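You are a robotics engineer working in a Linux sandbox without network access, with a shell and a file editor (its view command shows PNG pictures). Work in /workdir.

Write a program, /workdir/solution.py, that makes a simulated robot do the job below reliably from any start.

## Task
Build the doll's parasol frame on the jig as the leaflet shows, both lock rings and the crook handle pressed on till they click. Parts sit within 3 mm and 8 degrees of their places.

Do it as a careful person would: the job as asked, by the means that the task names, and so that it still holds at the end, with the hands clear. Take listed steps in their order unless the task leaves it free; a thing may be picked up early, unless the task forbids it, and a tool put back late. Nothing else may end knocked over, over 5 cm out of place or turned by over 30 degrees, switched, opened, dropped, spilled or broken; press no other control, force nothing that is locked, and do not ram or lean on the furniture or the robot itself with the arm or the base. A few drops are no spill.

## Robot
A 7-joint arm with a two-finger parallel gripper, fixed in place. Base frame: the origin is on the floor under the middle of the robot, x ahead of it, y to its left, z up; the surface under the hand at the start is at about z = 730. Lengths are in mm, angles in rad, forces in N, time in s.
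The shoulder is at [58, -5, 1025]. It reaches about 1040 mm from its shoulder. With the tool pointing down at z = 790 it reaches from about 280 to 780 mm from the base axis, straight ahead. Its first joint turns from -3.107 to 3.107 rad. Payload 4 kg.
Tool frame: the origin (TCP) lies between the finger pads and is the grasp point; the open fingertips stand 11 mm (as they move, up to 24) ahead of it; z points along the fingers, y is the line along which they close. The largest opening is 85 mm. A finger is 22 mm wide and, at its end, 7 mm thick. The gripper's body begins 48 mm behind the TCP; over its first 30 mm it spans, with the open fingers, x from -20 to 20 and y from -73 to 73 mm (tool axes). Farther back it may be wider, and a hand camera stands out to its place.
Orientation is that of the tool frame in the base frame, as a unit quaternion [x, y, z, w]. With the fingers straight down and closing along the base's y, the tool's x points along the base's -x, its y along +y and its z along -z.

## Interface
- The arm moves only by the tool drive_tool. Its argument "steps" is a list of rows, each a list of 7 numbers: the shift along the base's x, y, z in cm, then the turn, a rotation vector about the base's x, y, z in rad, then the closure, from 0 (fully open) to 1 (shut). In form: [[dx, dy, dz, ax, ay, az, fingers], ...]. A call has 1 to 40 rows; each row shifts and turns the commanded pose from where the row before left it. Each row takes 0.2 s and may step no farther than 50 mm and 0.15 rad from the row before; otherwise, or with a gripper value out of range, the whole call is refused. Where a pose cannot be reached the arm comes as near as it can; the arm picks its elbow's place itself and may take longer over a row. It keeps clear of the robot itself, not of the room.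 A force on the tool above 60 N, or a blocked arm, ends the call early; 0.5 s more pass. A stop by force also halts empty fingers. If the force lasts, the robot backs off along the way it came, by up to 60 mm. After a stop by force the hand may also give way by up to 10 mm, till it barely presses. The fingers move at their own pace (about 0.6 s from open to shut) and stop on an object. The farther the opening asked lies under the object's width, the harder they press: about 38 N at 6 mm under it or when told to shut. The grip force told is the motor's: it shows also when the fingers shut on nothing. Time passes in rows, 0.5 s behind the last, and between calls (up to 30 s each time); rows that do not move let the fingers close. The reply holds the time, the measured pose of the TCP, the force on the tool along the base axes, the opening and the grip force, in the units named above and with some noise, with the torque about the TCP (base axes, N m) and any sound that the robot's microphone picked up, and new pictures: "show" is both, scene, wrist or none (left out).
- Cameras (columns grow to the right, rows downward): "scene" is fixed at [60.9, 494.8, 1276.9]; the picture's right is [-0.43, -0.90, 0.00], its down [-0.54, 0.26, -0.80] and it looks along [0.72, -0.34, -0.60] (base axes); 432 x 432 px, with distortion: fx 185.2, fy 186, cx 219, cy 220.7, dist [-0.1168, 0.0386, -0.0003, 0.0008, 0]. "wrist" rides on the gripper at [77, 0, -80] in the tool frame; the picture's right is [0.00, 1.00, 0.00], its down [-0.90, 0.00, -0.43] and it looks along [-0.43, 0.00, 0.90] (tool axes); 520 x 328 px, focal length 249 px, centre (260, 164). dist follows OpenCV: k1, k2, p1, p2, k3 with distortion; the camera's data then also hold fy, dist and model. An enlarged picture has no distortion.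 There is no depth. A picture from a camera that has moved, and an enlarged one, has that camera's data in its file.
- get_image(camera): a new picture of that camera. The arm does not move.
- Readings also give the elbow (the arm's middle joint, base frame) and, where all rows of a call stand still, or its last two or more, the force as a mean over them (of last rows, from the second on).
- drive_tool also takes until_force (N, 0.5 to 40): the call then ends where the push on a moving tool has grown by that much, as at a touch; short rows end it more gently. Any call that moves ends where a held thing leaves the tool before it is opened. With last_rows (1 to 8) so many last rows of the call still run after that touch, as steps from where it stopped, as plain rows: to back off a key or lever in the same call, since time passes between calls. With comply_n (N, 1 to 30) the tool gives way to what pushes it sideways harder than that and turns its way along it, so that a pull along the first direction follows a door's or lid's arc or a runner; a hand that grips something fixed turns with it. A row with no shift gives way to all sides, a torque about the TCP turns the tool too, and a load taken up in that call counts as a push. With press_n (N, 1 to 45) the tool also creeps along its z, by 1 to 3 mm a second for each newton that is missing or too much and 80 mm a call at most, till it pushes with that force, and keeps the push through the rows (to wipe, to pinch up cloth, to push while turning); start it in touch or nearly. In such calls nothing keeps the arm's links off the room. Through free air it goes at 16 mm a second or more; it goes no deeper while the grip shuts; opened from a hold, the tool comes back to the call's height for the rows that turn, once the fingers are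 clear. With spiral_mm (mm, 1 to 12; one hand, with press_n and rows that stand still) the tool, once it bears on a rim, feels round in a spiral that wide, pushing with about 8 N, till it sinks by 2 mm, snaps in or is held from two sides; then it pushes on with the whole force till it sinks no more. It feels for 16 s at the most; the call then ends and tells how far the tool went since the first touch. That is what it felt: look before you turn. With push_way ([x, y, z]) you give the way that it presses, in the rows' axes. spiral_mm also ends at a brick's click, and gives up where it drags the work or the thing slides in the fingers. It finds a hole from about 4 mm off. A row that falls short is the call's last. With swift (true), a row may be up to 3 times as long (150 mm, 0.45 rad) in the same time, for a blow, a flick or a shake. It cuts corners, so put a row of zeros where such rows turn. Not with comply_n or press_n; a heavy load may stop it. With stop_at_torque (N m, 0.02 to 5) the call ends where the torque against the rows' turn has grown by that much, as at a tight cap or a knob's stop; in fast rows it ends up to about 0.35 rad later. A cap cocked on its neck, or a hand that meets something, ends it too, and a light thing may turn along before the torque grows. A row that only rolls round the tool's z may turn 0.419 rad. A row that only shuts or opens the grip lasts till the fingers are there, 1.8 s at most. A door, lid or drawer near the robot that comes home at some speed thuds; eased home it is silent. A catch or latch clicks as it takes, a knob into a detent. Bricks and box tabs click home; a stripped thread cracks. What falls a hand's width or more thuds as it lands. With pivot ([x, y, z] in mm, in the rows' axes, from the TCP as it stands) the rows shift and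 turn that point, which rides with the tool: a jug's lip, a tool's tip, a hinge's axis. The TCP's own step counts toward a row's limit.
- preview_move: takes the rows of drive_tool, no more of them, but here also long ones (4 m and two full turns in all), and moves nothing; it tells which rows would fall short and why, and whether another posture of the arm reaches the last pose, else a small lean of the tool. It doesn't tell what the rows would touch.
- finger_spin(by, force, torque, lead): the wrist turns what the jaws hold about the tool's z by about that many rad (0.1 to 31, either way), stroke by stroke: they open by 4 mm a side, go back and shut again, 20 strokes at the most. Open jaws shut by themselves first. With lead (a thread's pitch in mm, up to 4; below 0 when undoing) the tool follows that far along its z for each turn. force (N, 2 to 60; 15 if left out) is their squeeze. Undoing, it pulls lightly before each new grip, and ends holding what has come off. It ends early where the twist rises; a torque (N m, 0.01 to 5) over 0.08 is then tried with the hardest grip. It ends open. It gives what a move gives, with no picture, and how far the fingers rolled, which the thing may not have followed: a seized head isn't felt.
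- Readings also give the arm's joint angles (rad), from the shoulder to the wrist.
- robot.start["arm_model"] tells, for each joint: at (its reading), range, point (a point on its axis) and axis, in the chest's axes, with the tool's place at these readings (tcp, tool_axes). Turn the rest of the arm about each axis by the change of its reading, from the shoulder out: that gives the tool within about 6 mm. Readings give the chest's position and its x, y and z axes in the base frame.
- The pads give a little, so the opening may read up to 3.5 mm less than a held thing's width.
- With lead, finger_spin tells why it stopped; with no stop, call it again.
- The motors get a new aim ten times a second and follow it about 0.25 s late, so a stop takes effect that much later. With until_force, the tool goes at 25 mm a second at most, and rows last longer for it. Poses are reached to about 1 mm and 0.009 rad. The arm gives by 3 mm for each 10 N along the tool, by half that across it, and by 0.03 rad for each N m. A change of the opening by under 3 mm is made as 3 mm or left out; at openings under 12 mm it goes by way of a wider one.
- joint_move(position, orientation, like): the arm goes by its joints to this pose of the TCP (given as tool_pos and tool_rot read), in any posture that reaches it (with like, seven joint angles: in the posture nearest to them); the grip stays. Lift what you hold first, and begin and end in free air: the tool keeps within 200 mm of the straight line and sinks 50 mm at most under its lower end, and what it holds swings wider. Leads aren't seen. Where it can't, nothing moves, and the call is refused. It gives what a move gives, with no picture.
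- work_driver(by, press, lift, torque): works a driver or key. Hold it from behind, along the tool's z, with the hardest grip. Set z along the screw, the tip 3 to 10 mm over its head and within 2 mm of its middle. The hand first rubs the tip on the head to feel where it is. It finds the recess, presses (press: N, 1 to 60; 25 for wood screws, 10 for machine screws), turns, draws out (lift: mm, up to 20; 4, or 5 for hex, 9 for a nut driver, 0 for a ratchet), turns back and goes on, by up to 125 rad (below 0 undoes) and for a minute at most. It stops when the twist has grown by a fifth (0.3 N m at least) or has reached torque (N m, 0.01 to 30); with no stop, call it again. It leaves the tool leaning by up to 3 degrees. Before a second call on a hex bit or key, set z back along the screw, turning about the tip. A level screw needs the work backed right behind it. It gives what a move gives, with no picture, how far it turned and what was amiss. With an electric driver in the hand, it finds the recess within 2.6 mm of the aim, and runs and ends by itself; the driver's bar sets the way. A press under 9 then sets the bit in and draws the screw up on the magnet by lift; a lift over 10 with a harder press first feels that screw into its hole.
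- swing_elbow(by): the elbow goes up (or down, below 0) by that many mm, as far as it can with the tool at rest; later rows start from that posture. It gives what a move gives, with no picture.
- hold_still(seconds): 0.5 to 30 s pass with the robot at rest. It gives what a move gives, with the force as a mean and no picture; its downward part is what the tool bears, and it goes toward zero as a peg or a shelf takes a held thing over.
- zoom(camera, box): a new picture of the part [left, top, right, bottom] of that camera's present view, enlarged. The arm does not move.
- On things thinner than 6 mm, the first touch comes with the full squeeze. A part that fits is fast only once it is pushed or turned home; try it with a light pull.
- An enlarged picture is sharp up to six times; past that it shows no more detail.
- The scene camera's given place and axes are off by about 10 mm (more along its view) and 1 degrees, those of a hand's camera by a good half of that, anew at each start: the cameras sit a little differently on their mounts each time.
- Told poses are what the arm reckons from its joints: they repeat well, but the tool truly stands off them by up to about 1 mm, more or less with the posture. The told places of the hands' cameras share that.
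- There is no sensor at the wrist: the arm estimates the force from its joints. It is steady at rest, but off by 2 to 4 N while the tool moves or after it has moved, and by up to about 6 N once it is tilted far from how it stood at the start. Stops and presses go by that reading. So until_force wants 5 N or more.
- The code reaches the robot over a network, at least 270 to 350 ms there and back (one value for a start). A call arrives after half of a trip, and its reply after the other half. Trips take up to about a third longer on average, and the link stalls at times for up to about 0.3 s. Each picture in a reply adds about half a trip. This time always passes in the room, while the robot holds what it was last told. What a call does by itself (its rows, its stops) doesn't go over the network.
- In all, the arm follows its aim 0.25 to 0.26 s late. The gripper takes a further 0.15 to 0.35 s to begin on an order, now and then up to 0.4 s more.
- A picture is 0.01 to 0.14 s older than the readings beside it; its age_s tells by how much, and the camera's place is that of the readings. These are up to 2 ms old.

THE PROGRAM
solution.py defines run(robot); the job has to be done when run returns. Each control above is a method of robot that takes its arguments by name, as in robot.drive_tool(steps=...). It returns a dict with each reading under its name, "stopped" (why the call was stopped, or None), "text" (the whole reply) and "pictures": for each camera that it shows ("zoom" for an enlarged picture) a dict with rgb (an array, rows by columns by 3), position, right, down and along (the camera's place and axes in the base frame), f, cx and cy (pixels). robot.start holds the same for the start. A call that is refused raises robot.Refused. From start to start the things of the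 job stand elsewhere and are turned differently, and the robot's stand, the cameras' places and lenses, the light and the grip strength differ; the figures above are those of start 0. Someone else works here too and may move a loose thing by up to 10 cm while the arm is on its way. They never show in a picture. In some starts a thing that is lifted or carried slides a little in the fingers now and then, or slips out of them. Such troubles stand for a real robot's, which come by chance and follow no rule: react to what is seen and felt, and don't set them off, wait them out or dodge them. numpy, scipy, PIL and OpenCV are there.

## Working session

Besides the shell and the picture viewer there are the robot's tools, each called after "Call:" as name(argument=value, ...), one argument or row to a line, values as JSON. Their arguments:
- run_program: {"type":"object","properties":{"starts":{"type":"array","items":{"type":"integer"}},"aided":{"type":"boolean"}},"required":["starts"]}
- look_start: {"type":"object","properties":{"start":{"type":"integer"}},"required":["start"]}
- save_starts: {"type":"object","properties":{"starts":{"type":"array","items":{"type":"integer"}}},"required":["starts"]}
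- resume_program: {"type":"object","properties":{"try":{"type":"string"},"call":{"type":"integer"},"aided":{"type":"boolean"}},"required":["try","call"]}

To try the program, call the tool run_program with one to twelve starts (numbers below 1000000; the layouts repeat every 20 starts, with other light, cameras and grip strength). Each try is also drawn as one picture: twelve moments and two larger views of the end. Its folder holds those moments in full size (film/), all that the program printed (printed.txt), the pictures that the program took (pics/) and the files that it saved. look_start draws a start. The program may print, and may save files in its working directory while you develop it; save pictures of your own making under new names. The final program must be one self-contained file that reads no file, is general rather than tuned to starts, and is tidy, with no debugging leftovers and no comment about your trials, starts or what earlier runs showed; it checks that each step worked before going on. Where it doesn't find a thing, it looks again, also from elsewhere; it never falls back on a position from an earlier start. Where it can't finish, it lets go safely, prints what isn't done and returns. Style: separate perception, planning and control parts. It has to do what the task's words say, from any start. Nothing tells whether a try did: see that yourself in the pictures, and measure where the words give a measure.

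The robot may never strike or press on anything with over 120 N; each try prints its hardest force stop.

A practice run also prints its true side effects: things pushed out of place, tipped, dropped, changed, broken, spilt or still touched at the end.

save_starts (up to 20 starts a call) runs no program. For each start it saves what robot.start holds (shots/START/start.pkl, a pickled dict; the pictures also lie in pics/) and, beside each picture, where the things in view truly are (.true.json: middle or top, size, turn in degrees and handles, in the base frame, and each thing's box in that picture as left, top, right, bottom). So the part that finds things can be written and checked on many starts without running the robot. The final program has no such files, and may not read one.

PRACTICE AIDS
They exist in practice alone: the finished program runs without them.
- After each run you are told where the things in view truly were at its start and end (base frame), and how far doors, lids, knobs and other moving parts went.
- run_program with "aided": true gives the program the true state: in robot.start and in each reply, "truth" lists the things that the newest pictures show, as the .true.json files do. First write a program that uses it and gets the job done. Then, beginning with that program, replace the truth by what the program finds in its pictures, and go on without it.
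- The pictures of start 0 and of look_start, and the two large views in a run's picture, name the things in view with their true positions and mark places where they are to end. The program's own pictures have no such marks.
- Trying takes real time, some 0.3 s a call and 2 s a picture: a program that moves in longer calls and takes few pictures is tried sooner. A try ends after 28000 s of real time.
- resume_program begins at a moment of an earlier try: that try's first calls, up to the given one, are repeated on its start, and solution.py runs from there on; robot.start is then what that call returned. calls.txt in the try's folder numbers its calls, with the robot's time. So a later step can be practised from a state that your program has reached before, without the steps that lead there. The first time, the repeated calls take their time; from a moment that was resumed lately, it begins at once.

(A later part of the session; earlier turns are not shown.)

```bash
cd /workdir; cat src/20_fitting.py; cat src/30_finding.py | head -c 16000
```

```text
# ======================================================================================
# Perception: pictures and the fitting of shapes to them
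# ======================================================================================

NOMINAL_MOUNT = shift(77, 0, -80) @ turn_y(-25.45 * DEG) @ turn_z(np.pi / 2)
TABLE_CAST = 0.11
PIXEL_MIDDLE = 0.5
FINGER_MARGIN = 1.0
SAMPLES_PER_VIEW = 60
CHANCE_SCORE = 0.25


class Lens:
    """The hand's camera: its told place on the tool, how it truly stands off that, and the table's tone in it."""

    def __init__(self):
        self.told_places = []
        self.pose = np.eye(4)
        self.table_tone = None

    @property
    def told(self):
        return nudged(NOMINAL_MOUNT, np.median(self.told_places, 0))

    def note(self, tool, picture):
        self.told_places.append(twist_between(tool @ NOMINAL_MOUNT, told_camera(picture)))

    def balance(self, views):
        """Takes the green table top in these views as the measure of all colours."""
        tones = np.vstack([view.logs[::3, ::3].reshape(-1, 3) for view in views])
        green = (tones[:, 0] > 4) & (tones[:, 1:].max(1) < 0.02) & (np.abs(tones[:, 1:].sum(1) + 2 * TABLE_CAST) < 0.14)
        self.table_tone = np.median(tones[green] if green.any() else tones, 0)


def told_camera(picture):
    pose = shift(*picture["position"])
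    pose[:3, :3] = Rotation.from_matrix(np.c_[picture["right"], picture["down"], picture["along"]]).as_matrix()
    return pose


class View:
    """A picture of the hand's camera, without distortion."""

    def __init__(self, picture, lens, opening):
        self.focal, self.centre = picture["f"], np.array([picture["cx"], picture["cy"]], float)
        self.matrix = np.vstack([np.c_[self.focal * np.eye(2), self.centre - PIXEL_MIDDLE], UP])
        self.rgb = np.ascontiguousarray(picture["rgb"])
        if picture.get("dist") is not None and np.any(picture["dist"]):
            bent = self.matrix @ np.diag([1, picture.get("fy", self.focal) / self.focal, 1])
            self.rgb = cv2.undistort(self.rgb, bent, np.asarray(picture["dist"], float), None, self.matrix)
        self.size = np.array(self.rgb.shape[1::-1])
        self.lens, self.tool = lens, told_camera(picture) @ inverse(lens.told)
        self.mount = lens.told
        self.fingers = [Body(shape(round(opening)), np.eye(4), in_hand=True) for shape in (pads_shape, links_shape)]
        self.tone = cv2.GaussianBlur(np.sqrt(self.rgb.astype(np.float32) + 6), (0, 0), 0.8)
        self.noise = 0.02 + float(np.median(norm(np.diff(self.tone[::4], axis=1))))
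        self._likeness = {}

    @property
    def camera(self):
        return self.tool @ self.mount @ self.lens.pose

    @property
    def eye(self):
        return self.camera[:3, 3]

    @property
    def logs(self):
        """Logarithms of each pixel's brightness, and of its red and its blue over its green."""
        red, green, blue = np.log(cv2.GaussianBlur(self.rgb.astype(np.float32), (0, 0), 0.6) + 4).transpose(2, 0, 1)
        return np.dstack([(red + green + blue) / 3, red - green, blue - green])

    def tint(self):
        """Each pixel's brightness against the table top, and its hue and chroma with the light's cast taken out."""
        brightness, red, blue = (self.logs - self.lens.table_tone).transpose(2, 0, 1)
        return brightness, np.arctan2(red - TABLE_CAST, TABLE_CAST - blue), np.hypot(red - TABLE_CAST, TABLE_CAST - blue)

    def likeness(self, colour):
        """How well each pixel has the colour, from 0 to 1. Where the red is burnt out, warm colours look yellower and paler."""
        if colour not in self._likeness:
            (brightness, hue, chroma), (shades, hues, chromas) = self.tint, colour
            burnt = self.rgb[..., 0] > 248
            offs = (np.maximum(shades[0] - brightness, brightness - shades[1]) / 0.15,
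                    (np.abs(wrap(hue - np.mean(hues) * DEG + 0.25 * burnt)) - np.ptp(hues) * DEG / 2 - 0.25 * burnt)
                    * chroma / (0.008 + 0.015 * chroma),
                    np.maximum(chromas[0] - chroma * (1 + 0.5 * burnt), chroma - chromas[1]) / (0.02 + 0.05 * chroma))
            self._likeness[colour] = np.exp(-0.5 * sum(np.maximum(off, 0) ** 2 for off in offs)).astype(np.float32)
        return self._likeness[colour]

    def uncovered(self, bodies=()):
        """The pixels that look well down, past the fingers and the given bodies."""
        grid = np.dstack(np.meshgrid(*(np.linspace(0, size, 12) for size in self.size)))
        mask = (cv2.resize(self.rays(grid)[..., 2], tuple(self.size)) < -0.3).astype(np.uint8)
        for body in [*bodies, *self.fingers]:
            pose = self.pose_of(body)
            for _, corners in body.shape.solids:
                corners = apply(pose, corners)
                corners = corners[apply(inverse(self.camera), corners)[:, 2] > 5]
                if len(corners):
                    outline = cv2.convexHull(np.round(np.clip(self.project(corners), -4000, 4000)).astype(np.int32))
                    cv2.fillConvexPoly(mask, outline, 0)
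                    cv2.polylines(mask, [outline], True, 0, 1 + round(2.5 * min(self.scale_at(corners[0]), 6)))
        return mask.astype(np.float32)

    def pose_of(self, body):
        return self.tool @ body.pose if body.in_hand else body.pose

    def project(self, points):
        local = apply(inverse(self.camera), points)
        return self.centre + self.focal * local[..., :2] / np.maximum(local[..., 2:], 1.0) - PIXEL_MIDDLE

    def rays(self, pixels):
        flat = (np.asarray(pixels, float) + PIXEL_MIDDLE - self.centre) / self.focal
        return unit(np.concatenate([flat, np.ones_like(flat[..., :1])], -1) @ self.camera[:3, :3].T)

    def scale_at(self, point):
        """Pixels for each mm at that point."""
        return self.focal / max(apply(inverse(self.camera), point)[2], 20.0)

    def frames(self, pixels, border=2):
        return np.all((pixels >= border) & (pixels <= self.size - 1 - border), -1)

    def hidden(self, points, bodies, margin=0.4):
        """Which points the fingers or the given bodies, grown by the margin, hide."""
        hidden = np.zeros(len(points), bool)
        for body in [*bodies, *self.fingers]:
            back = inverse(self.pose_of(body))
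            grown = max(margin, FINGER_MARGIN) if body in self.fingers else margin
            hidden |= body.shape.hides(apply(back, points), apply(back, self.eye), grown)
        return hidden

    def edge_samples(self, body, others=(), spacing=5.0, border=2):
        """Points on the body's visible edges (own frame), their pixels and the edges' normals there."""
        pose = self.pose_of(body)
        eye = apply(inverse(pose), self.eye)
        edges = body.shape.outline(eye)
        lengths = norm(np.diff(self.project(apply(pose, edges)), axis=1)[:, 0])
        ends = np.cumsum(np.minimum(lengths, 1500))
        marks = np.arange(spacing / 2, ends[-1], spacing)
        which = np.searchsorted(ends, marks)
        part = 1 - (ends[which] - marks) / np.minimum(lengths[which], 1500)
        along = edges[which, 1] - edges[which, 0]
        points = edges[which, 0] + part[:, None] * along
        pixels = self.project(apply(pose, points))
        keep = np.flatnonzero(self.frames(pixels, border))
        keep = keep[~body.shape.hides(points[keep], eye)]
        keep = keep[~self.hidden(apply(pose, points[keep]), [other for other in others if other is not body], -0.12)]
        tangents = unit(self.project(apply(pose, points[keep] + 0.01 * unit(along[keep]))) - pixels[keep])
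        return points[keep], pixels[keep], tangents[:, ::-1] * [1, -1]

    def steps(self, pixels, normals, reach):
        """The brightness or colour steps along each normal: their offsets and their strengths (0 to 1)."""
        offsets = np.arange(-reach - 2, reach + 3, dtype=np.float32)
        profile = 0
        for aside in (-1.5, 0, 1.5):
            start = pixels + aside * normals[:, ::-1] * [1, -1]
            grid = (start[:, None] + offsets[None, :, None] * normals[:, None]).astype(np.float32)
            profile = profile + cv2.remap(self.tone, grid, None, cv2.INTER_LINEAR, borderMode=cv2.BORDER_REPLICATE)
        slope = norm(profile[:, 2:] - profile[:, :-2]) / 6
        before, middle, after = slope[:, :-2], slope[:, 1:-1], slope[:, 2:]
        peak = (middle >= before) & (middle > after)
        where = offsets[2:-2] + 0.5 * (before - after) / np.minimum(before - 2 * middle + after, -1e-6) * peak
        strength = peak * middle ** 2 / (middle ** 2 + (3 * self.noise) ** 2) * (middle > 1.2 * self.noise)
        best = np.argsort(-middle * peak, 1)[:, :6]
        return np.take_along_axis(where, best, 1), np.take_along_axis(strength, best, 1)


def pixel_rates(view, body, points, normals):
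    """How far the samples move along their normals as the body and as the camera is nudged."""
    to_camera = inverse(view.camera) @ view.pose_of(body)
    local = apply(to_camera, points)
    across = np.c_[normals, -np.sum(normals * local[:, :2], 1) / local[:, 2]] * view.focal / local[:, 2:]
    own = across @ to_camera[:3, :3]
    return np.c_[own, np.cross(points, own)], -np.c_[across, np.cross(local, across)]


def fit(views, bodies, others=(), reach=8.0, lens_slack=None, wobble=0.0, finest=1.0):
    """Moves the bodies until their edges lie on those in the pictures, and scores each from 0 to 1.

    reach is how far off (pixels) they may be at first. With lens_slack the camera's place on the hand is
    fitted too; with wobble (mm) so is each picture's place, which may be about that far from the told one.
    """
    lens = views[0].lens
    movers = [*bodies, *([lens] if lens_slack is not None else [])]
    slack = np.concatenate([body.slack for body in bodies] + [lens_slack] * (lens_slack is not None)
                           + [np.r_[[wobble] * 3, [wobble / 600] * 3]] * len(views))
    free = slack > 0
    origins, told = [mover.pose for mover in movers], [view.tool @ view.mount for view in views]
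    total = np.zeros(len(slack))
    rounds = max(int(np.ceil(np.log2(max(reach / finest, 1)))), 1)
    for width in [*np.geomspace(reach / 1.5, finest, rounds + 1), finest]:
        rates, places, strengths, shares, owners = [], [], [], [], []
        for v, view in enumerate(views):
            for b, body in enumerate(bodies):
                points, pixels, normals = view.edge_samples(body, [*others, *bodies], 4.0 + width)
                if not len(points):
                    continue
                rate = np.zeros((len(points), len(slack)))
                rate[:, 6 * b:6 * b + 6], by_camera = pixel_rates(view, body, points, normals)
                if lens_slack is not None:
                    rate[:, 6 * len(bodies):6 * len(movers)] = by_camera
                if not body.in_hand:
                    rate[:, 6 * (len(movers) + v):6 * (len(movers) + v + 1)] = by_camera
                where, strength = view.steps(pixels, normals, int(2.5 * width) + 1)
                rates.append(rate[:, free] * slack[free])
                places.append(where)
                strengths.append(strength)
                shares.append(np.full(len(points), min(1.0, SAMPLES_PER_VIEW / len(points))))
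                owners.append(np.full(len(points), b))
        if not rates:
            for body in bodies:
                body.score = body.evidence = 0.0
            break
        rates, places, strengths, shares, owners = map(np.concatenate, (rates, places, strengths, shares, owners))
        step, so_far = np.zeros(free.sum()), total[free] / slack[free]
        for _ in range(8):
            likeness = strengths * np.exp(-0.5 * ((places - (rates @ step)[:, None]) / width) ** 2)
            support = likeness.sum(1)
            aim = (likeness * places).sum(1) / np.maximum(support, 1e-9)
            weight = shares * support / (support + 0.25) / (0.6 * width) ** 2
            normal = rates.T @ (rates * weight[:, None]) + np.eye(len(step))
            step = np.linalg.solve(normal, rates.T @ (weight * aim) - so_far)
        total[free] += step * slack[free]
        for k, (mover, origin) in enumerate(zip(movers, origins)):
            mover.pose = nudged(origin, total[6 * k:6 * k + 6])
        if wobble:
            for k, (view, place) in enumerate(zip(views, told), len(movers)):
                view.tool = nudged(place @ lens.pose, total[6 * k:6 * k + 6]) @ inverse(view.mount @ lens.pose)
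        for b, body in enumerate(bodies):
            mine = owners == b
            body.score = float(likeness[mine].max(1).sum() / (mine.sum() + 5))
            body.evidence = (body.score - CHANCE_SCORE) * np.sqrt(mine.sum())


def best_fit(views, body, poses, others, reach):
    """Fits the body from each of the poses, and leaves it at the one with the most evidence."""
    others = [other for other in others if other is not body]
    trials = [Body(body.shape, pose, body.slack, body.in_hand) for pose in poses]
    for trial in trials:
        fit(views, [trial], others, reach)
    best = max(trials, key=lambda trial: trial.evidence)
    body.pose, body.score, body.evidence = best.pose, best.score, best.evidence
    return trials


# ======================================================================================
# Perception: finding things
# ======================================================================================

LEVEL_STEP = 7.0
COLOUR_WEIGHT = 0.35
FIXTURE_SCORE = 0.45


class Chart:
    """A square of the table as the views show it, redrawn as from straight above in cells."""

    def __init__(self, views, middle, half, cell):
        self.views, self.cell = views, cell
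        steps = np.arange(-int(half / cell), int(half / cell)) * cell
        self.places = np.stack(np.meshgrid(steps, steps), -1) + middle[:2]
        self.masks = [view.uncovered() for view in views]
        self.slopes = functools.cache(self._slopes)

    def mapping(self, view, height, finer=1):
        """The homography from the cells at this height, each split so many times, to the view's pixels."""
        size = self.cell / finer
        x, y = self.places[0, 0] - (self.cell - size) / 2
        return view.matrix @ inverse(view.camera)[:3] @ [[size, 0, x], [0, size, y], [0, 0, TABLE_Z + height], [0, 0, 1]]

    def warped(self, view, image, height, finer=1):
        size = finer * len(self.places)
        return cv2.warpPerspective(image, self.mapping(view, height, finer), (size, size),
                                   flags=cv2.INTER_LINEAR | cv2.WARP_INVERSE_MAP)

    def blurred(self, view, image, share):
        """The view's image, blurred over this share of a cell."""
        scale = view.focal / (view.eye[2] - TABLE_Z)
        return cv2.GaussianBlur(image, (0, 0), max(share * self.cell * scale, 0.3))

    def mean(self, masked_images, heights, quorum):
        """For the cells at each height, the mean of the views' images; it fades where under a quorum shows them."""
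        total = 0
        for view, (image, mask) in zip(self.views, masked_images):
            both = self.blurred(view, np.dstack([image * mask, mask]), 0.35)
            total = total + np.array([self.warped(view, both, height) for height in heights])
        return total[..., 0] / np.maximum(total[..., 1], quorum)

    def colours(self, colour, height):
        return self.mean([(view.likeness(colour), mask) for view, mask in zip(self.views, self.masks)], [height], 0.5)[0]

    def _slopes(self, level):
        """For eight directions, how well an edge across that direction shows in each cell at this level."""
        total = 0
        for view, mask in zip(self.views, self.masks):
            tone = self.warped(view, self.blurred(view, view.tone, 0.3), level * LEVEL_STEP, 2)
            shown = cv2.erode(self.warped(view, mask, level * LEVEL_STEP), np.ones((5, 5)))
            dx, dy = cv2.Scharr(tone, -1, 1, 0) / 32, cv2.Scharr(tone, -1, 0, 1) / 32
            xx, yy, xy = (dx * dx).sum(2), (dy * dy).sum(2), (dx * dy).sum(2)
            strength, angle = (xx + yy) / (xx + yy + 0.25 ** 2), 0.5 * np.arctan2(2 * xy, xx - yy)
            maps = np.array([cv2.resize(strength * np.cos(angle - k * np.pi / 8) ** 8, shown.shape, interpolation=cv2.INTER_AREA)
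                             for k in range(8)], np.float32)
            total = total + (maps - maps.mean(0)) * shown / len(self.views)
        return total

    def footprint(self, points, grown=0.0):
        """The cells that the convex outline of these points covers."""
        mask = np.zeros(self.places.shape[:2], np.uint8)
        outline = cv2.convexHull(np.round(16 * (points[:, :2] - self.places[0, 0]) / self.cell).astype(np.int32))
        cv2.fillConvexPoly(mask, outline, 1, shift=4)
        if grown:
            cv2.polylines(mask, [outline], True, 1, 2 * round(grown / self.cell), shift=4)
        return mask

    def find_fixture(self, fixture):
        """The score and the pose with which the fixture's patch best covers its colour, with table top around it."""
        colours = self.colours(fixture.colour, fixture.level) - self.colours(TABLE_TOP, fixture.level)
        stencil, matches = Chart([], np.zeros(2), norm(fixture.patch).max() + 40, self.cell), []
        for yaw in np.arange(0, 2 * np.pi / fixture.turns, 2.5 * DEG):
            patch, whole = apply(turn_z(yaw), fixture.patch), apply(turn_z(yaw), fixture.shape.corners)
            inside = stencil.footprint(patch)
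            around = stencil.footprint(patch, 20) & ~inside & ~stencil.footprint(whole)
            score = cv2.filter2D(colours, -1, inside / inside.sum() - around / around.sum(), borderType=cv2.BORDER_CONSTANT)
            matches.append((score.max() / 2, level_pose([*self.places.reshape(-1, 2)[score.argmax()], TABLE_Z], yaw)))
        return max(matches, key=lambda match: match[0])

    def table(self):
        """The cells of the table top, with all that stands on it."""
        bare = cv2.morphologyEx((self.colours(TABLE_TOP, 0) > 0.6).astype(np.uint8), cv2.MORPH_OPEN, np.ones((3, 3)))
        _, labels, stats, _ = cv2.connectedComponentsWithStats(bare)
        large = np.flatnonzero(stats[1:, cv2.CC_STAT_AREA] * self.cell ** 2 > 100 ** 2) + 1
        return cv2.erode(self.footprint(self.places[np.isin(labels, large)]) if len(large) else bare, np.ones((3, 3)))

    def read(self, values, points):
        """Values that are given for the cells, at these points."""
        return map_coordinates(values, ((points[:, :2] - self.places[0, 0]) / self.cell).T[::-1], order=1)

    def inland(self, points):
        """How far these points are from the table's edge."""
        return self.read(self._edge_distances, points) * self.cell

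    def _edge_distances(self):
        return cv2.distanceTransform(self.table, cv2.DIST_L2, 5)

    def table_in(self, view):
        """The view's pixels that look onto the table."""
        return cv2.warpPerspective(self.table.astype(np.float32), self.mapping(view, 0), tuple(view.size))

    def spots(self, kind, clues):
        """The likeliest places of a part, with their scores, by the clues in each view."""
        heights = np.arange(4, 100 if isinstance(kind, Rod) else STICK_TOP + 20, LEVEL_STEP)
        size = min(kind.radius / 2, 12) / self.cell
        blobs = np.array([(cv2.GaussianBlur(layer, (0, 0), size) - cv2.GaussianBlur(layer, (0, 0), 3 * size)) * (1 - height / 700)
                          for layer, height in zip(self.mean(clues, heights, 1.8), heights)])
        spots = []
        while len(spots) < 8 and blobs.max() > 0.015:
            level, row, column = np.unravel_index(blobs.argmax(), blobs.shape)
            place = np.r_[self.places[row, column], TABLE_Z + heights[level]]
            spots.append((blobs.max(), place))
            for layer, height in zip(blobs, heights):
                for view in self.views:
                    along = place + (view.eye - place) * (height - heights[level]) / (view.eye[2] - place[2])
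                    cell = np.round((along[:2] - self.places[0, 0]) / self.cell).astype(int)
                    cv2.circle(layer, tuple(cell.tolist()), round((kind.radius + 15) / self.cell), 0, -1)
        return spots

    def scan(self, shape, pose, yaws, count):
        """For each yaw, the score and pose of the best match of a shape that lies as in the pose, anywhere."""
        points, angles = edges_from_above(shape, pose, count)
        levels = np.round((points[:, 2] - TABLE_Z) / LEVEL_STEP).astype(int)
        reach = int(norm(points[:, :2]).max() / self.cell) + 2
        size = len(self.places) - 2 * reach
        matches = []
        for yaw in yaws:
            cells = np.round(apply(turn_z(yaw), points)[:, :2] / self.cell).astype(int) + reach
            ways = np.round((angles + yaw) * 8 / np.pi).astype(int) % 8
            total = np.zeros((size, size), np.float32)
            for (x, y), way, level in zip(cells, ways, levels):
                total += self.slopes(level)[way, y:y + size, x:x + size]
            y, x = np.unravel_index(total.argmax(), total.shape)
            matches.append((total[y, x] / len(points), shift(*self.places[y + reach, x + reach]) @ turn_z(yaw) @ pose))
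        return matches


def edges_from_above(shape, pose, count):
    """So many points on the edges that show from above, and the bearings of the edges' normals."""
    eye = apply(inverse(pose), pose[:3, 3] + 1e4 * UP)
    edges = shape.outline(eye)
    along = np.diff(apply(pose, edges), axis=1)[:, 0]
    ends = np.cumsum(norm(along[:, :2]) * (np.abs(along[:, 2]) < 2 * norm(along[:, :2])))
    marks = (np.arange(6 * count) + 0.5) * ends[-1] / (6 * count)
    which = np.searchsorted(ends, marks)
    points = edges[which, 1] - ((ends[which] - marks) / norm(along[which, :2]))[:, None] * np.diff(edges[which], axis=1)[:, 0]
    keep = np.flatnonzero(~shape.hides(points, eye, -0.02))
    keep = keep[np.linspace(0, len(keep) - 1, count).astype(int)]
    return apply(pose, points[keep]), bearing(along[which[keep]].T) + np.pi / 2


def clues_in(view, kind, known, within=1):
    """How much each pixel hints at a missing part, and the mask of the pixels that can tell: those of known things
    with its colour can't. Its brass, or any odd colour, counts only off all known things; thin seams don't count."""
    oddness = np.maximum(1 - sum(map(view.likeness, (TABLE_TOP, WOOD, BLUE))), 0)
    slight = sum(view.likeness(colour) for colour, _, _ in kind.paint[1:]) + 0.15 * oddness
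    hints = np.minimum(view.likeness(kind.colour) + slight * view.uncovered(known), 1.15)
    alike = [body for body in known if not isinstance(body, Part) or any(paint[0] == kind.colour for paint in body.kind.paint)]
    return cv2.morphologyEx(hints, cv2.MORPH_OPEN, np.ones((2, 2))), view.uncovered(alike) * within


def colour_match(kind, pose, views, others=()):
    """How well the views show the part's colours where it would be, from 0 to 1; hidden points count as a half."""
    match = 0.0
    for colour, points, weight in kind.paint:
        points, values = apply(pose, points), [0.5]
        for view in views:
            pixels = view.project(points)
            shown = view.frames(pixels)
            if others:
                shown[shown] = ~view.hidden(points[shown], others)
            values += list(view.likeness(colour)[tuple(np.round(pixels[shown]).astype(int).T[::-1])])
        match += weight * np.mean(values)
    return match


def judge(part, views, others, reach):
    """Fits the part to the views, and tells how well its edges and its colours agree with them."""
    others = [other for other in others if other is not part]
    fit(views, [part], others, reach * views[0].scale_at(part.middle))
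    return part.score + COLOUR_WEIGHT * colour_match(part.kind, part.pose, views, others)


def find_bar(kind, views, clues, place):
    """The two ends of the straight line near the place along which the views best show the rod's colours."""
    chart, rise = Chart(views, place, kind.tip + 15, 2.0), 2.5
    heights = np.arange(max(place[2] - TABLE_Z - 60, 1), place[2] - TABLE_Z + 60, rise)
    volume = chart.mean(clues, heights, 1.8)
    origin, scale = np.r_[chart.places[0, 0], TABLE_Z + heights[0]], np.array([chart.cell, chart.cell, rise])
    points = origin + scale * np.argwhere(volume >= 0.7 * volume.max())[:, ::-1]
    random, length = np.random.default_rng(0), 2 * kind.radius
    first, second = points[random.integers(len(points), size=(2, 6000))]
    ends = first[:, None] + unit(second - first)[:, None] * length * ([[0], [1]] - random.random((len(first), 1, 1)))
    for scatter in (3, 2, 1.2, 0.6, 0):
        middles, along = ends.mean(1, keepdims=True), unit(np.diff(ends, axis=1))
        samples = middles + along * length * np.linspace(-0.5, 0.5, 40)[:, None]
        scores = map_coordinates(volume, ((samples - origin) / scale).T[::-1], order=1).mean(0)
        scores *= (norm(along[:, 0]) > 0.5) * np.exp(-(np.maximum(norm(middles[:, 0] - place) - length / 2, 0) / 30) ** 2)
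        best = samples[np.argsort(-scores)[:30]][:, [0, -1]]
        ends = np.repeat(best, 30, 0) + scatter * random.normal(size=(900, 2, 3))
    return best[0]


def poses_on_bar(kind, ends):
    """The ways in which a rod may lie between two ends: either way round, and rolled by any angle."""
    rolls = np.arange(0, 360 if kind.flip_height is None else 180, 22.5) * DEG
    return [(0.0, level_pose(ends.mean(0), bearing(along)) @ turn_y(-np.arcsin(along[2])) @ turn_x(roll) @ shift(-kind.middle[0]))
            for along in (unit(ends[1] - ends[0]), unit(ends[0] - ends[1])) for roll in rolls]


def poses_near(kind, views, place):
    """Poses, with their scores, in which the part's edges match the views: on the table or at about the place's height."""
    cell = 1.0 + kind.radius / 60
    chart = Chart(views, place, 1.7 * kind.radius + 24, cell)
    yaws = np.arange(0, 2 * np.pi, min(15 * DEG, 2 * cell / kind.radius) if kind.turns == 1 else 15 * DEG)
    matches = []
    for lie in kind.lies:
        support = place[2] - TABLE_Z - apply(lie, kind.middle)[2]
        for level in {max(round(support / LEVEL_STEP) + step, 0) for step in (-2, 0, 2)} | ({0} if support < 30 else set()):
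            matches += chart.scan(kind.shape, raised(lie, TABLE_Z + level * LEVEL_STEP), yaws, 70)
    return sorted(matches, key=lambda match: -match[0])[:300]


def best_trial(kind, poses, views, others):
    """The part fitted from the best of these poses, and how well it agrees with the views."""
    slack = slack_for(kind, (3, 2, 2, 0.25, 0.03, 0.03) if isinstance(kind, Rod) else (4, 4, 4, 0.12, 0.12, 0.12))
    results = []
    for pose in poses:
        trial = Part(kind.shape, pose, slack, kind=kind)
        worth = judge(trial, views, others, 2.5)
        sunk = max(TABLE_Z - apply(trial.pose, kind.shape.corners)[:, 2].min(), 0)
        trial.pose = raised(trial.pose, sunk)
        results.append((trial, worth - 0.02 * sunk ** 2))
    return max(results, key=lambda result: result[1] + 0.01 * result[0].evidence)


def mistakable(kind):
    """Sets of moves, in the part's frame, to poses that may be mistaken for the true one."""
    def about_middle(vector):
        return shift(*kind.middle) @ turn(vector) @ shift(*-kind.middle)

    if isinstance(kind, Rod):
        slides = [shift(x) for x in np.arange(-24, 25, 4)]
        rolls = [turn_x(roll * DEG) for roll in range(0, 360 if kind.flip_height is None else 180, 30)]
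        return slides + [about_middle(np.pi * UP) @ slide for slide in slides], rolls, slides[5:8]
    tilts = [about_middle(angle * DEG * axis) for angle in (-14, 14) for axis in np.eye(3)[:2 + (kind.turns > 0)]]
    flips = [about_middle([np.pi, 0, 0])] * (kind.flip_height is None)
    return [np.eye(4), *flips, *tilts], [np.eye(4), *tilts]


def polish(part, views, others):
    """The part in the pose near its present one that agrees best with the views; None if they don't show it."""
    for moves in mistakable(part.kind):
        part, worth = best_trial(part.kind, [part.pose @ move for move in moves], views, others)
    return part if worth > part.kind.agreement else None


def locate(kind, views, place, others):
    """The part as the close views show it near this place, lying in any way; None if they don't show it."""
    if isinstance(kind, Rod):
        clues = [clues_in(view, kind, [other for other in others if isinstance(other, Part)]) for view in views]
        matches = poses_on_bar(kind, find_bar(kind, views, clues, place))
    else:
        matches = poses_near(kind, views, place)
    poses = []
    for _, pose in sorted(matches, key=lambda match: -match[0] - COLOUR_WEIGHT * colour_match(kind, match[1], views)):
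        if len(poses) < 10 and all(isinstance(kind, Rod) or apart(kind, pose, other) > 5 for other in poses):
            poses.append(pose)
    part, worth = best_trial(kind, poses, views, others)
    return part if worth > 0.7 * kind.agreement else None


def follow_up(part, view, others):
    """Fits a part that may have slid a little on what it lies on. Tells whether the view shows it."""
    slack = slid
```

```bash
cd /workdir; cat src/30_finding.py | tail -c +16001; cat src/55_scout.py
```

```text
ing_slack(part, part.pose[2, :3], 2, 0.07)
    slides = (0, 5, -5, 10, -10) if isinstance(part.kind, Rod) else (0,)
    trials = [Part(part.shape, part.pose @ shift(slide), slack, kind=part.kind) for slide in slides]
    worths = [judge(trial, [view], [other for other in others if other is not part], 3) for trial in trials]
    best = np.argmax(worths - 0.004 * np.abs(slides))
    part.pose = trials[best].pose
    return worths[best] > part.kind.agreement


def follow_in_hand(part, view, others, width):
    """The pose to which a held part has slid or turned between the pads; its known pose unless another shows clearly better."""
    scale, across = view.scale_at(view.tool[:3, 3]), part.pose[1, :3]
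    spin = slack_for(part.kind, (0, 0, 0, 0, 0, 0 if isinstance(part.kind, Rod) else 0.1))
    part.slack = sliding_slack(part, across, 0.5, 0, 0.3) + spin
    loose, pads = sliding_slack(part, across, 4, 0.15) + spin, shift(z=fingertip(width) - 4)

    def slid(moves):
        return [shift(x, 0, z) @ pads @ turn_y(angle) @ inverse(pads) @ part.pose for x, z, angle in moves]

    near = slid([(0, 0, 0), (4, 0, 0), (-4, 0, 0), (0, 5, 0), (0, -4, 0)]), loose
    if part.kind is STRETCHER:  # The camera looks at its thin side, where only a slide along it shows well.
        near = [part.pose @ shift(x) for x in (0, 4, -4, 8, -8)], part.slack + (1.5, 0, 0, 0, 0, 0)
    far = slid(itertools.product((-8, 0, 8), (0, 5, 10), (-0.35, -0.17, 0, 0.17, 0.35))), loose
    firm, moved = (Body(part.shape, part.pose, part.slack, in_hand=True) for _ in range(2))
    for poses, slack in (near, far):
        if moved.score < 0.45:
            moved.slack = slack
            best_fit([view], moved, poses, others, 2.5 * scale)
    fit([view], [firm], others, 0.8 * scale)
    return moved.pose if moved.score > firm.score + 0.035 + 0.012 * min(apart(part.kind, moved.pose, part.pose), 12) else part.pose


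def slack_for(kind, slack):
    """Round parts show no turn about their axis."""
    return np.array(slack, float) * [1, 1, 1, 1, 1, kind.turns > 0]


def sliding_slack(part, normal, slide, spin, firm=0.5):
    """The slack of a part that can slide on a plane and turn on it; the plane's normal is in the part's frame."""
    return slack_for(part.kind, np.r_[slide + (firm - slide) * normal ** 2, min(0.012, 0.4 / part.kind.radius) + spin * np.abs(normal)])


def apart(kind, first, second):
    """How far a part's points must move to get from one pose to the other, or to a twin of it."""
    sizes = np.ptp(kind.shape.corners, axis=0) / 2
    marks = kind.middle + np.vstack([np.diag(sizes), -np.diag(sizes)])
    if not kind.turns:
        marks = kind.middle + kind.radius * np.array([UP, -UP])
    return min(norm(apply(first, marks) - apply(second @ twin, marks)).max() for twin in kind.twins)


# ======================================================================================
# Control: looking round
# ======================================================================================

KIT = {NOTCH: 1, RUNNER: 1, CUP: 1, RING: 2, SLEEVE: 1, COLLAR: 1, CROOK: 1, RIB: 6, STRETCHER: 6}
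WORKSPACE = (np.array([300.0, 200.0]), 850, 5)


class Scout:
    """Moves the hand's camera about, and keeps what is known of the things."""

    def __init__(self, arm):
        self.arm = arm
        self.fixtures, self.parts = {}, []
        self.chart, self.overviews = None, 0
        self.done, self.last_seen = {}, None

    @property
    def held(self):
        return next((part for part in self.parts if part.in_hand), None)

    @property
    def jig(self):
        return self.fixtures[JIG]

    def things(self, without=None):
        return [body for body in [*self.fixtures.values(), *self.parts] if body is not without and not body.in_hand]

    def carried(self):
        opening = self.arm.opening if self.held else max(self.arm.opening, self.arm.asked_opening)
        return hand_bodies(opening) + [self.held] * (self.held is not None)

    def reach(self, work):
        """Goes round all known things to the first of these tool poses, in a posture fit for them all, if there is a way."""
        arm, obstacles, may_swap = self.arm, Obstacles(self.things()), True
        for allowed, rise in ((130, 0), (30, 0), (30, 60)):
            clear = way_out(arm.aim, obstacles, self.carried())
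            clear = raised(clear, rise * (clear[2, 3] < TABLE_Z + 300))
            if clear[2, 3] > arm.aim[2, 3] + 1:
                arm.move(clear, 10)
            arm.centre_elbow(allowed)
            route = RoutePlanner(arm.aim, arm.joints, work, obstacles, self.carried(), self.chart).best(may_swap)
            if route and arm.follow(route):
                return True
            may_swap = route is None
        return False

    def travel(self, work):
        if not self.reach(work):
            raise Setback("there is no free route")

    def look(self, points, distance, elevation, side=None, avoid=(), margin=6.0):
        """Goes to see the points from a free viewpoint."""
        points = np.atleast_2d(points)
        middle = (points.min(0) + points.max(0)) / 2
        for _ in range(3):
            pose = plan_view(middle, distance, elevation, Obstacles(self.things()), self.arm.joints, self.carried(), side, avoid)
            if pose is None:
                break
            if self.reach([pose]):
                return self.arm.picture(points, margin)
            avoid = [*avoid, bearing(apply(pose, NOMINAL_MOUNT[:3, 3]) - middle)]
        raise Setback("there is no free viewpoint")

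    def look_round(self, points, distance, elevations, margin, shunned=()):
        """Views of the points from different sides, and if possible not from the shunned ones."""
        views, middle = [], np.atleast_2d(points).mean(0)
        for elevation in elevations:
            taken = [bearing(view.eye - middle) for view in views]
            views.append(self.look(points, distance, elevation * DEG, avoid=[*taken, *shunned], margin=margin))
        return views

    def overview(self):
        """Charts the table from a fan of high viewpoints, each time from other ones."""
        if not self.held:
            self.arm.ask_opening(MAX_OPENING)
        wider, radius = 12 * (self.overviews % 4), (540, 470, 600)[self.overviews % 3]
        self.overviews += 1
        sides = np.arange(-42 - wider, 110 + wider, 25) * DEG
        if self.chart is not None and JIG in self.fixtures:
            table = self.chart.places[self.chart.table > 0]
            sides = [side for side in sides if norm(table - 600 * heading(side)[:2]).min() < 60]
        if bearing(self.arm.aim[:3, 3]) > np.mean(sides):
            sides = sides[::-1]
        views = []
        for side in sides:
            self.travel([shift(*(radius * heading(side) + (TABLE_Z + 420) * UP)) @ tool_axes(side + np.pi / 2, -25 * DEG)])
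            views.append(self.arm.picture())
        self.arm.lens.balance(views)
        self.chart = Chart(views, *WORKSPACE)

    def survey(self):
        """Finds the fixtures and all parts."""
        for attempt in range(4):
            self.overview()
            found = {fixture: self.chart.find_fixture(fixture) for fixture in FIXTURES}
            found = {fixture: Body(fixture.shape, pose) for fixture, (score, pose) in found.items() if score > FIXTURE_SCORE}
            if len(found) == len(FIXTURES) or (attempt and {JIG, BOARD, RACK} <= set(found)):
                break
        else:
            raise Impasse("the jig, the board or the rack is nowhere to be seen")
        self.fixtures, self.parts = found, []
        views = self.calibrate()
        for fixture in (BOARD, RACK):
            views.append(self.measure(fixture))
            self.parts += [Part(kind.shape, found[fixture].pose @ place, kind=kind) for kind, place in fixture.holds]
        if LEAFLET in found:
            found[LEAFLET].slack = (12, 20, 0, 0, 0, 0.04)
            fit(self.chart.views, [found[LEAFLET]], reach=10)
        self.jig.pose = self.jig.pose @ turn_z(SIXTH * round(wrap(yaw_of(found[BOARD].pose) - yaw_of(self.jig.pose)) / SIXTH))
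        self.chart = Chart(self.chart.views + views, *WORKSPACE)
        self.search(self.chart, 2)
        for _ in range(2):
            self.find_missing()

    def calibrate(self):
        """Finds the jig's exact pose, and how the camera truly sits on the hand."""
        self.jig.slack, lens_slack = (6, 6, 0, 0, 0, 0.04), [6, 6, 10, 0.012, 0.012, 0.012]
        fit(self.chart.views, [self.jig], reach=7, lens_slack=lens_slack, wobble=0.4)
        centre = apply(self.jig.pose, [0, 0, 110])
        views = [self.look(centre, distance, elevation * DEG, bearing(centre) + turned, margin=200)
                 for turned, distance, elevation in ((-2, 200, 52), (-0.9, 290, 62), (0.4, 190, 72), (1.9, 200, 48))]
        fit(views, [self.jig], reach=10, lens_slack=lens_slack, wobble=0.4)
        if self.jig.score < FIXTURE_SCORE:
            raise Setback("the jig doesn't look as it should")
        return views

    def measure(self, fixture):
        """Finds the exact pose of the board or the rack, and which way round it stands with its load of parts."""
        body = self.fixtures[fixture]
        slab = Body(Shape().prism(fixture.patch, 0, fixture.level), body.pose, (6, 6, 0, 0, 0, 0.04))
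        fit(self.chart.views, [slab], self.things(body), 6)
        loaded = Body(Shape().add(fixture.shape, np.eye(4)), slab.pose, (2, 2, 0, 0, 0, 0.01))
        for kind, place in fixture.holds:
            loaded.shape.add(kind.shape, place)
        view = self.look(apply(slab.pose, fixture.patch), 330, 80 * DEG, margin=50)
        best_fit([view], loaded, [slab.pose, slab.pose @ turn_z(np.pi)], self.things(body), 4)
        body.pose = loaded.pose
        return view

    def jig_in(self, chart):
        """The jig's pose as a chart shows it, turned as little as may be from its known one."""
        pose = chart.find_fixture(JIG)[1]
        return pose @ turn_z(SIXTH * round(wrap(yaw_of(self.jig.pose) - yaw_of(pose)) / SIXTH))

    def track_jig(self):
        """Looks at the jig and follows it, with all that is on it, if it has been pushed. Returns views lined up with it."""
        views = self.look_round(apply(self.jig.pose, [0, 0, 50]), 250, (68, 68), 150)
        others = [*self.things(self.jig), *filter(None, [self.held])]
        seen = Body(JIG.shape, self.jig.pose, (5, 5, 0, 0, 0, 0.04))
        fit(views, [seen], others, 8, wobble=0.3)
        if seen.score < FIXTURE_SCORE:
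            seen.pose = self.jig_in(Chart(views, self.jig.pose[:3, 3], 330, 4))
            fit(views, [seen], others, 8, wobble=0.3)
        if seen.score < FIXTURE_SCORE:
            self.overview()
            seen.pose = self.jig_in(self.chart)
            views = self.look_round(apply(seen.pose, [0, 0, 50]), 280, (68, 68), 150)
            fit(views, [seen], others, 8, wobble=0.3)
        if seen.score < FIXTURE_SCORE:
            raise Setback("the jig isn't to be seen")
        if np.max(np.divide(gap(seen.pose, self.jig.pose), (1.1, 0.008))) > 1:
            motion = seen.pose @ inverse(self.jig.pose)
            for body in (self.jig, *self.done.values()):
                body.pose = motion @ body.pose
        fit(views, [Body(JIG.shape, self.jig.pose)], others, 3, wobble=0.7)
        return views

    def missing(self):
        return [kind for kind, count in KIT.items() for _ in range(count - sum(part.kind is kind for part in self.parts))]

    def forget(self, part):
        self.last_seen = apply(self.arm.pose @ part.pose if part.in_hand else part.pose, part.kind.middle)
        self.parts.remove(part)
        self.done = {step: other for step, other in self.done.items() if other is not part}

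    def find_missing(self, near=None):
        """Finds the parts whose places aren't known: first round a given place, then all over the table."""
        if near is not None and self.missing():
            near = np.r_[near[:2], TABLE_Z + 30]
            views = self.look_round(near, 270, (70, 66, 66), 300)
            self.review(views)
            self.search(Chart(views, near, 260, 3), 2, near)
        if self.missing():
            self.overview()
            self.search(self.chart, min(self.overviews, 4), near)

    def search(self, chart, tries, near=None):
        """Looks closely at the places where the chart shows the colours of missing parts."""
        for kind in self.missing():
            known = self.parts + [body for fixture, body in self.fixtures.items() if fixture is LEAFLET]
            clues = [clues_in(view, kind, known, self.chart.table_in(view)) for view in chart.views]
            spots = chart.spots(kind, clues)
            if near is not None:
                spots.sort(key=lambda spot: -spot[0] / (1 + (norm(spot[1][:2] - near[:2]) / 300) ** 2))
            for _, place in spots[:tries]:
                if self.identify(kind, find_bar(kind, chart.views, clues, place) if isinstance(kind, Rod) else place[None]):
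                    break

    def look_closely(self, kind, points, margin, count, earlier=()):
        """Close views of a part at these points (its middle, or a rod's two ends), from other sides than the earlier ones."""
        shunned = [bearing(view.eye - points.mean(0)) for view in earlier]
        if isinstance(kind, Rod):
            shunned += [bearing(points[0] - points[1]), bearing(points[1] - points[0])]
            return self.look_round(points, 150 + 0.6 * kind.radius, (60, 60)[:count], margin, shunned)
        return self.look_round(points, 150 + 1.5 * kind.radius, (70, 60)[-count:], 1.3 * kind.radius + margin, shunned)

    def identify(self, kind, points):
        """Looks closely at these points; if such a part lies there, it is added to the known ones."""
        try:
            views = self.look_closely(kind, points, 22, 2)
            part = locate(kind, views, points.mean(0), self.things())
            if part:
                views += self.look_closely(kind, apply(part.pose, kind.marks), 16, 1, views)
                part = polish(part, views, self.things())
        except Setback:
            return False
        return self.admit(part)

    def admit(self, part):
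        """Adds a part that has been seen to the known ones, unless it is one of them."""
        if part is None or any(other.kind is part.kind and apart(part.kind, part.pose, other.pose) < 3 for other in self.parts):
            return False
        self.parts.append(replace(part, stray=True))
        return True

    def unsecured(self):
        """The parts that a knock may shift: the loose ones, and the rods that no lock ring holds yet."""
        rings = sum(step.kind is RING for step in self.done)
        return [part for part in self.parts if part not in self.done.values() or part.kind in (RIB, STRETCHER)[rings:]]

    def shows(self, views, part, pose):
        """Whether the views show the part in this pose. Also gives the pose in which it fits them best."""
        kind = part.kind
        seen = Part(part.shape, pose, slack_for(kind, (1, 1, 1.5, 0.02, 0.6 / kind.radius, 1.2 / kind.radius)), kind=kind)
        return judge(seen, views, self.things(part), 2) > kind.agreement and apart(kind, seen.pose, pose) < 3.5, seen.pose

    def review(self, views):
        """Looks closely at the unsecured parts that these views don't show where they are thought to be."""
        for part in self.unsecured():
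            points = apply(part.pose, part.kind.paint[0][1])
            good = [view for view in views if view.scale_at(part.middle) > 0.7
                    and np.mean(view.frames(view.project(points)) & ~view.hidden(points, self.things(part))) > 0.6]
            if good and not self.shows(good, part, part.pose)[0]:
                self.recheck(part)

    def examine(self, part, likely):
        """The part as close views show it at or near its pose, if they do. A likely pose is kept unless they speak against it."""
        views = self.look_closely(part.kind, apply(part.pose, part.kind.marks), 16, 2)
        return part if likely and self.shows(views, part, part.pose)[0] else polish(part, views, self.things(part))

    def recheck(self, part):
        """Tells whether close views show a part in its known pose. If not, it is taken for loose or for missing."""
        seen = self.examine(part, part in self.done.values())
        if seen and apart(part.kind, seen.pose, part.pose) < 3.5:
            return True
        self.forget(part)
        self.admit(seen)
        return False
```

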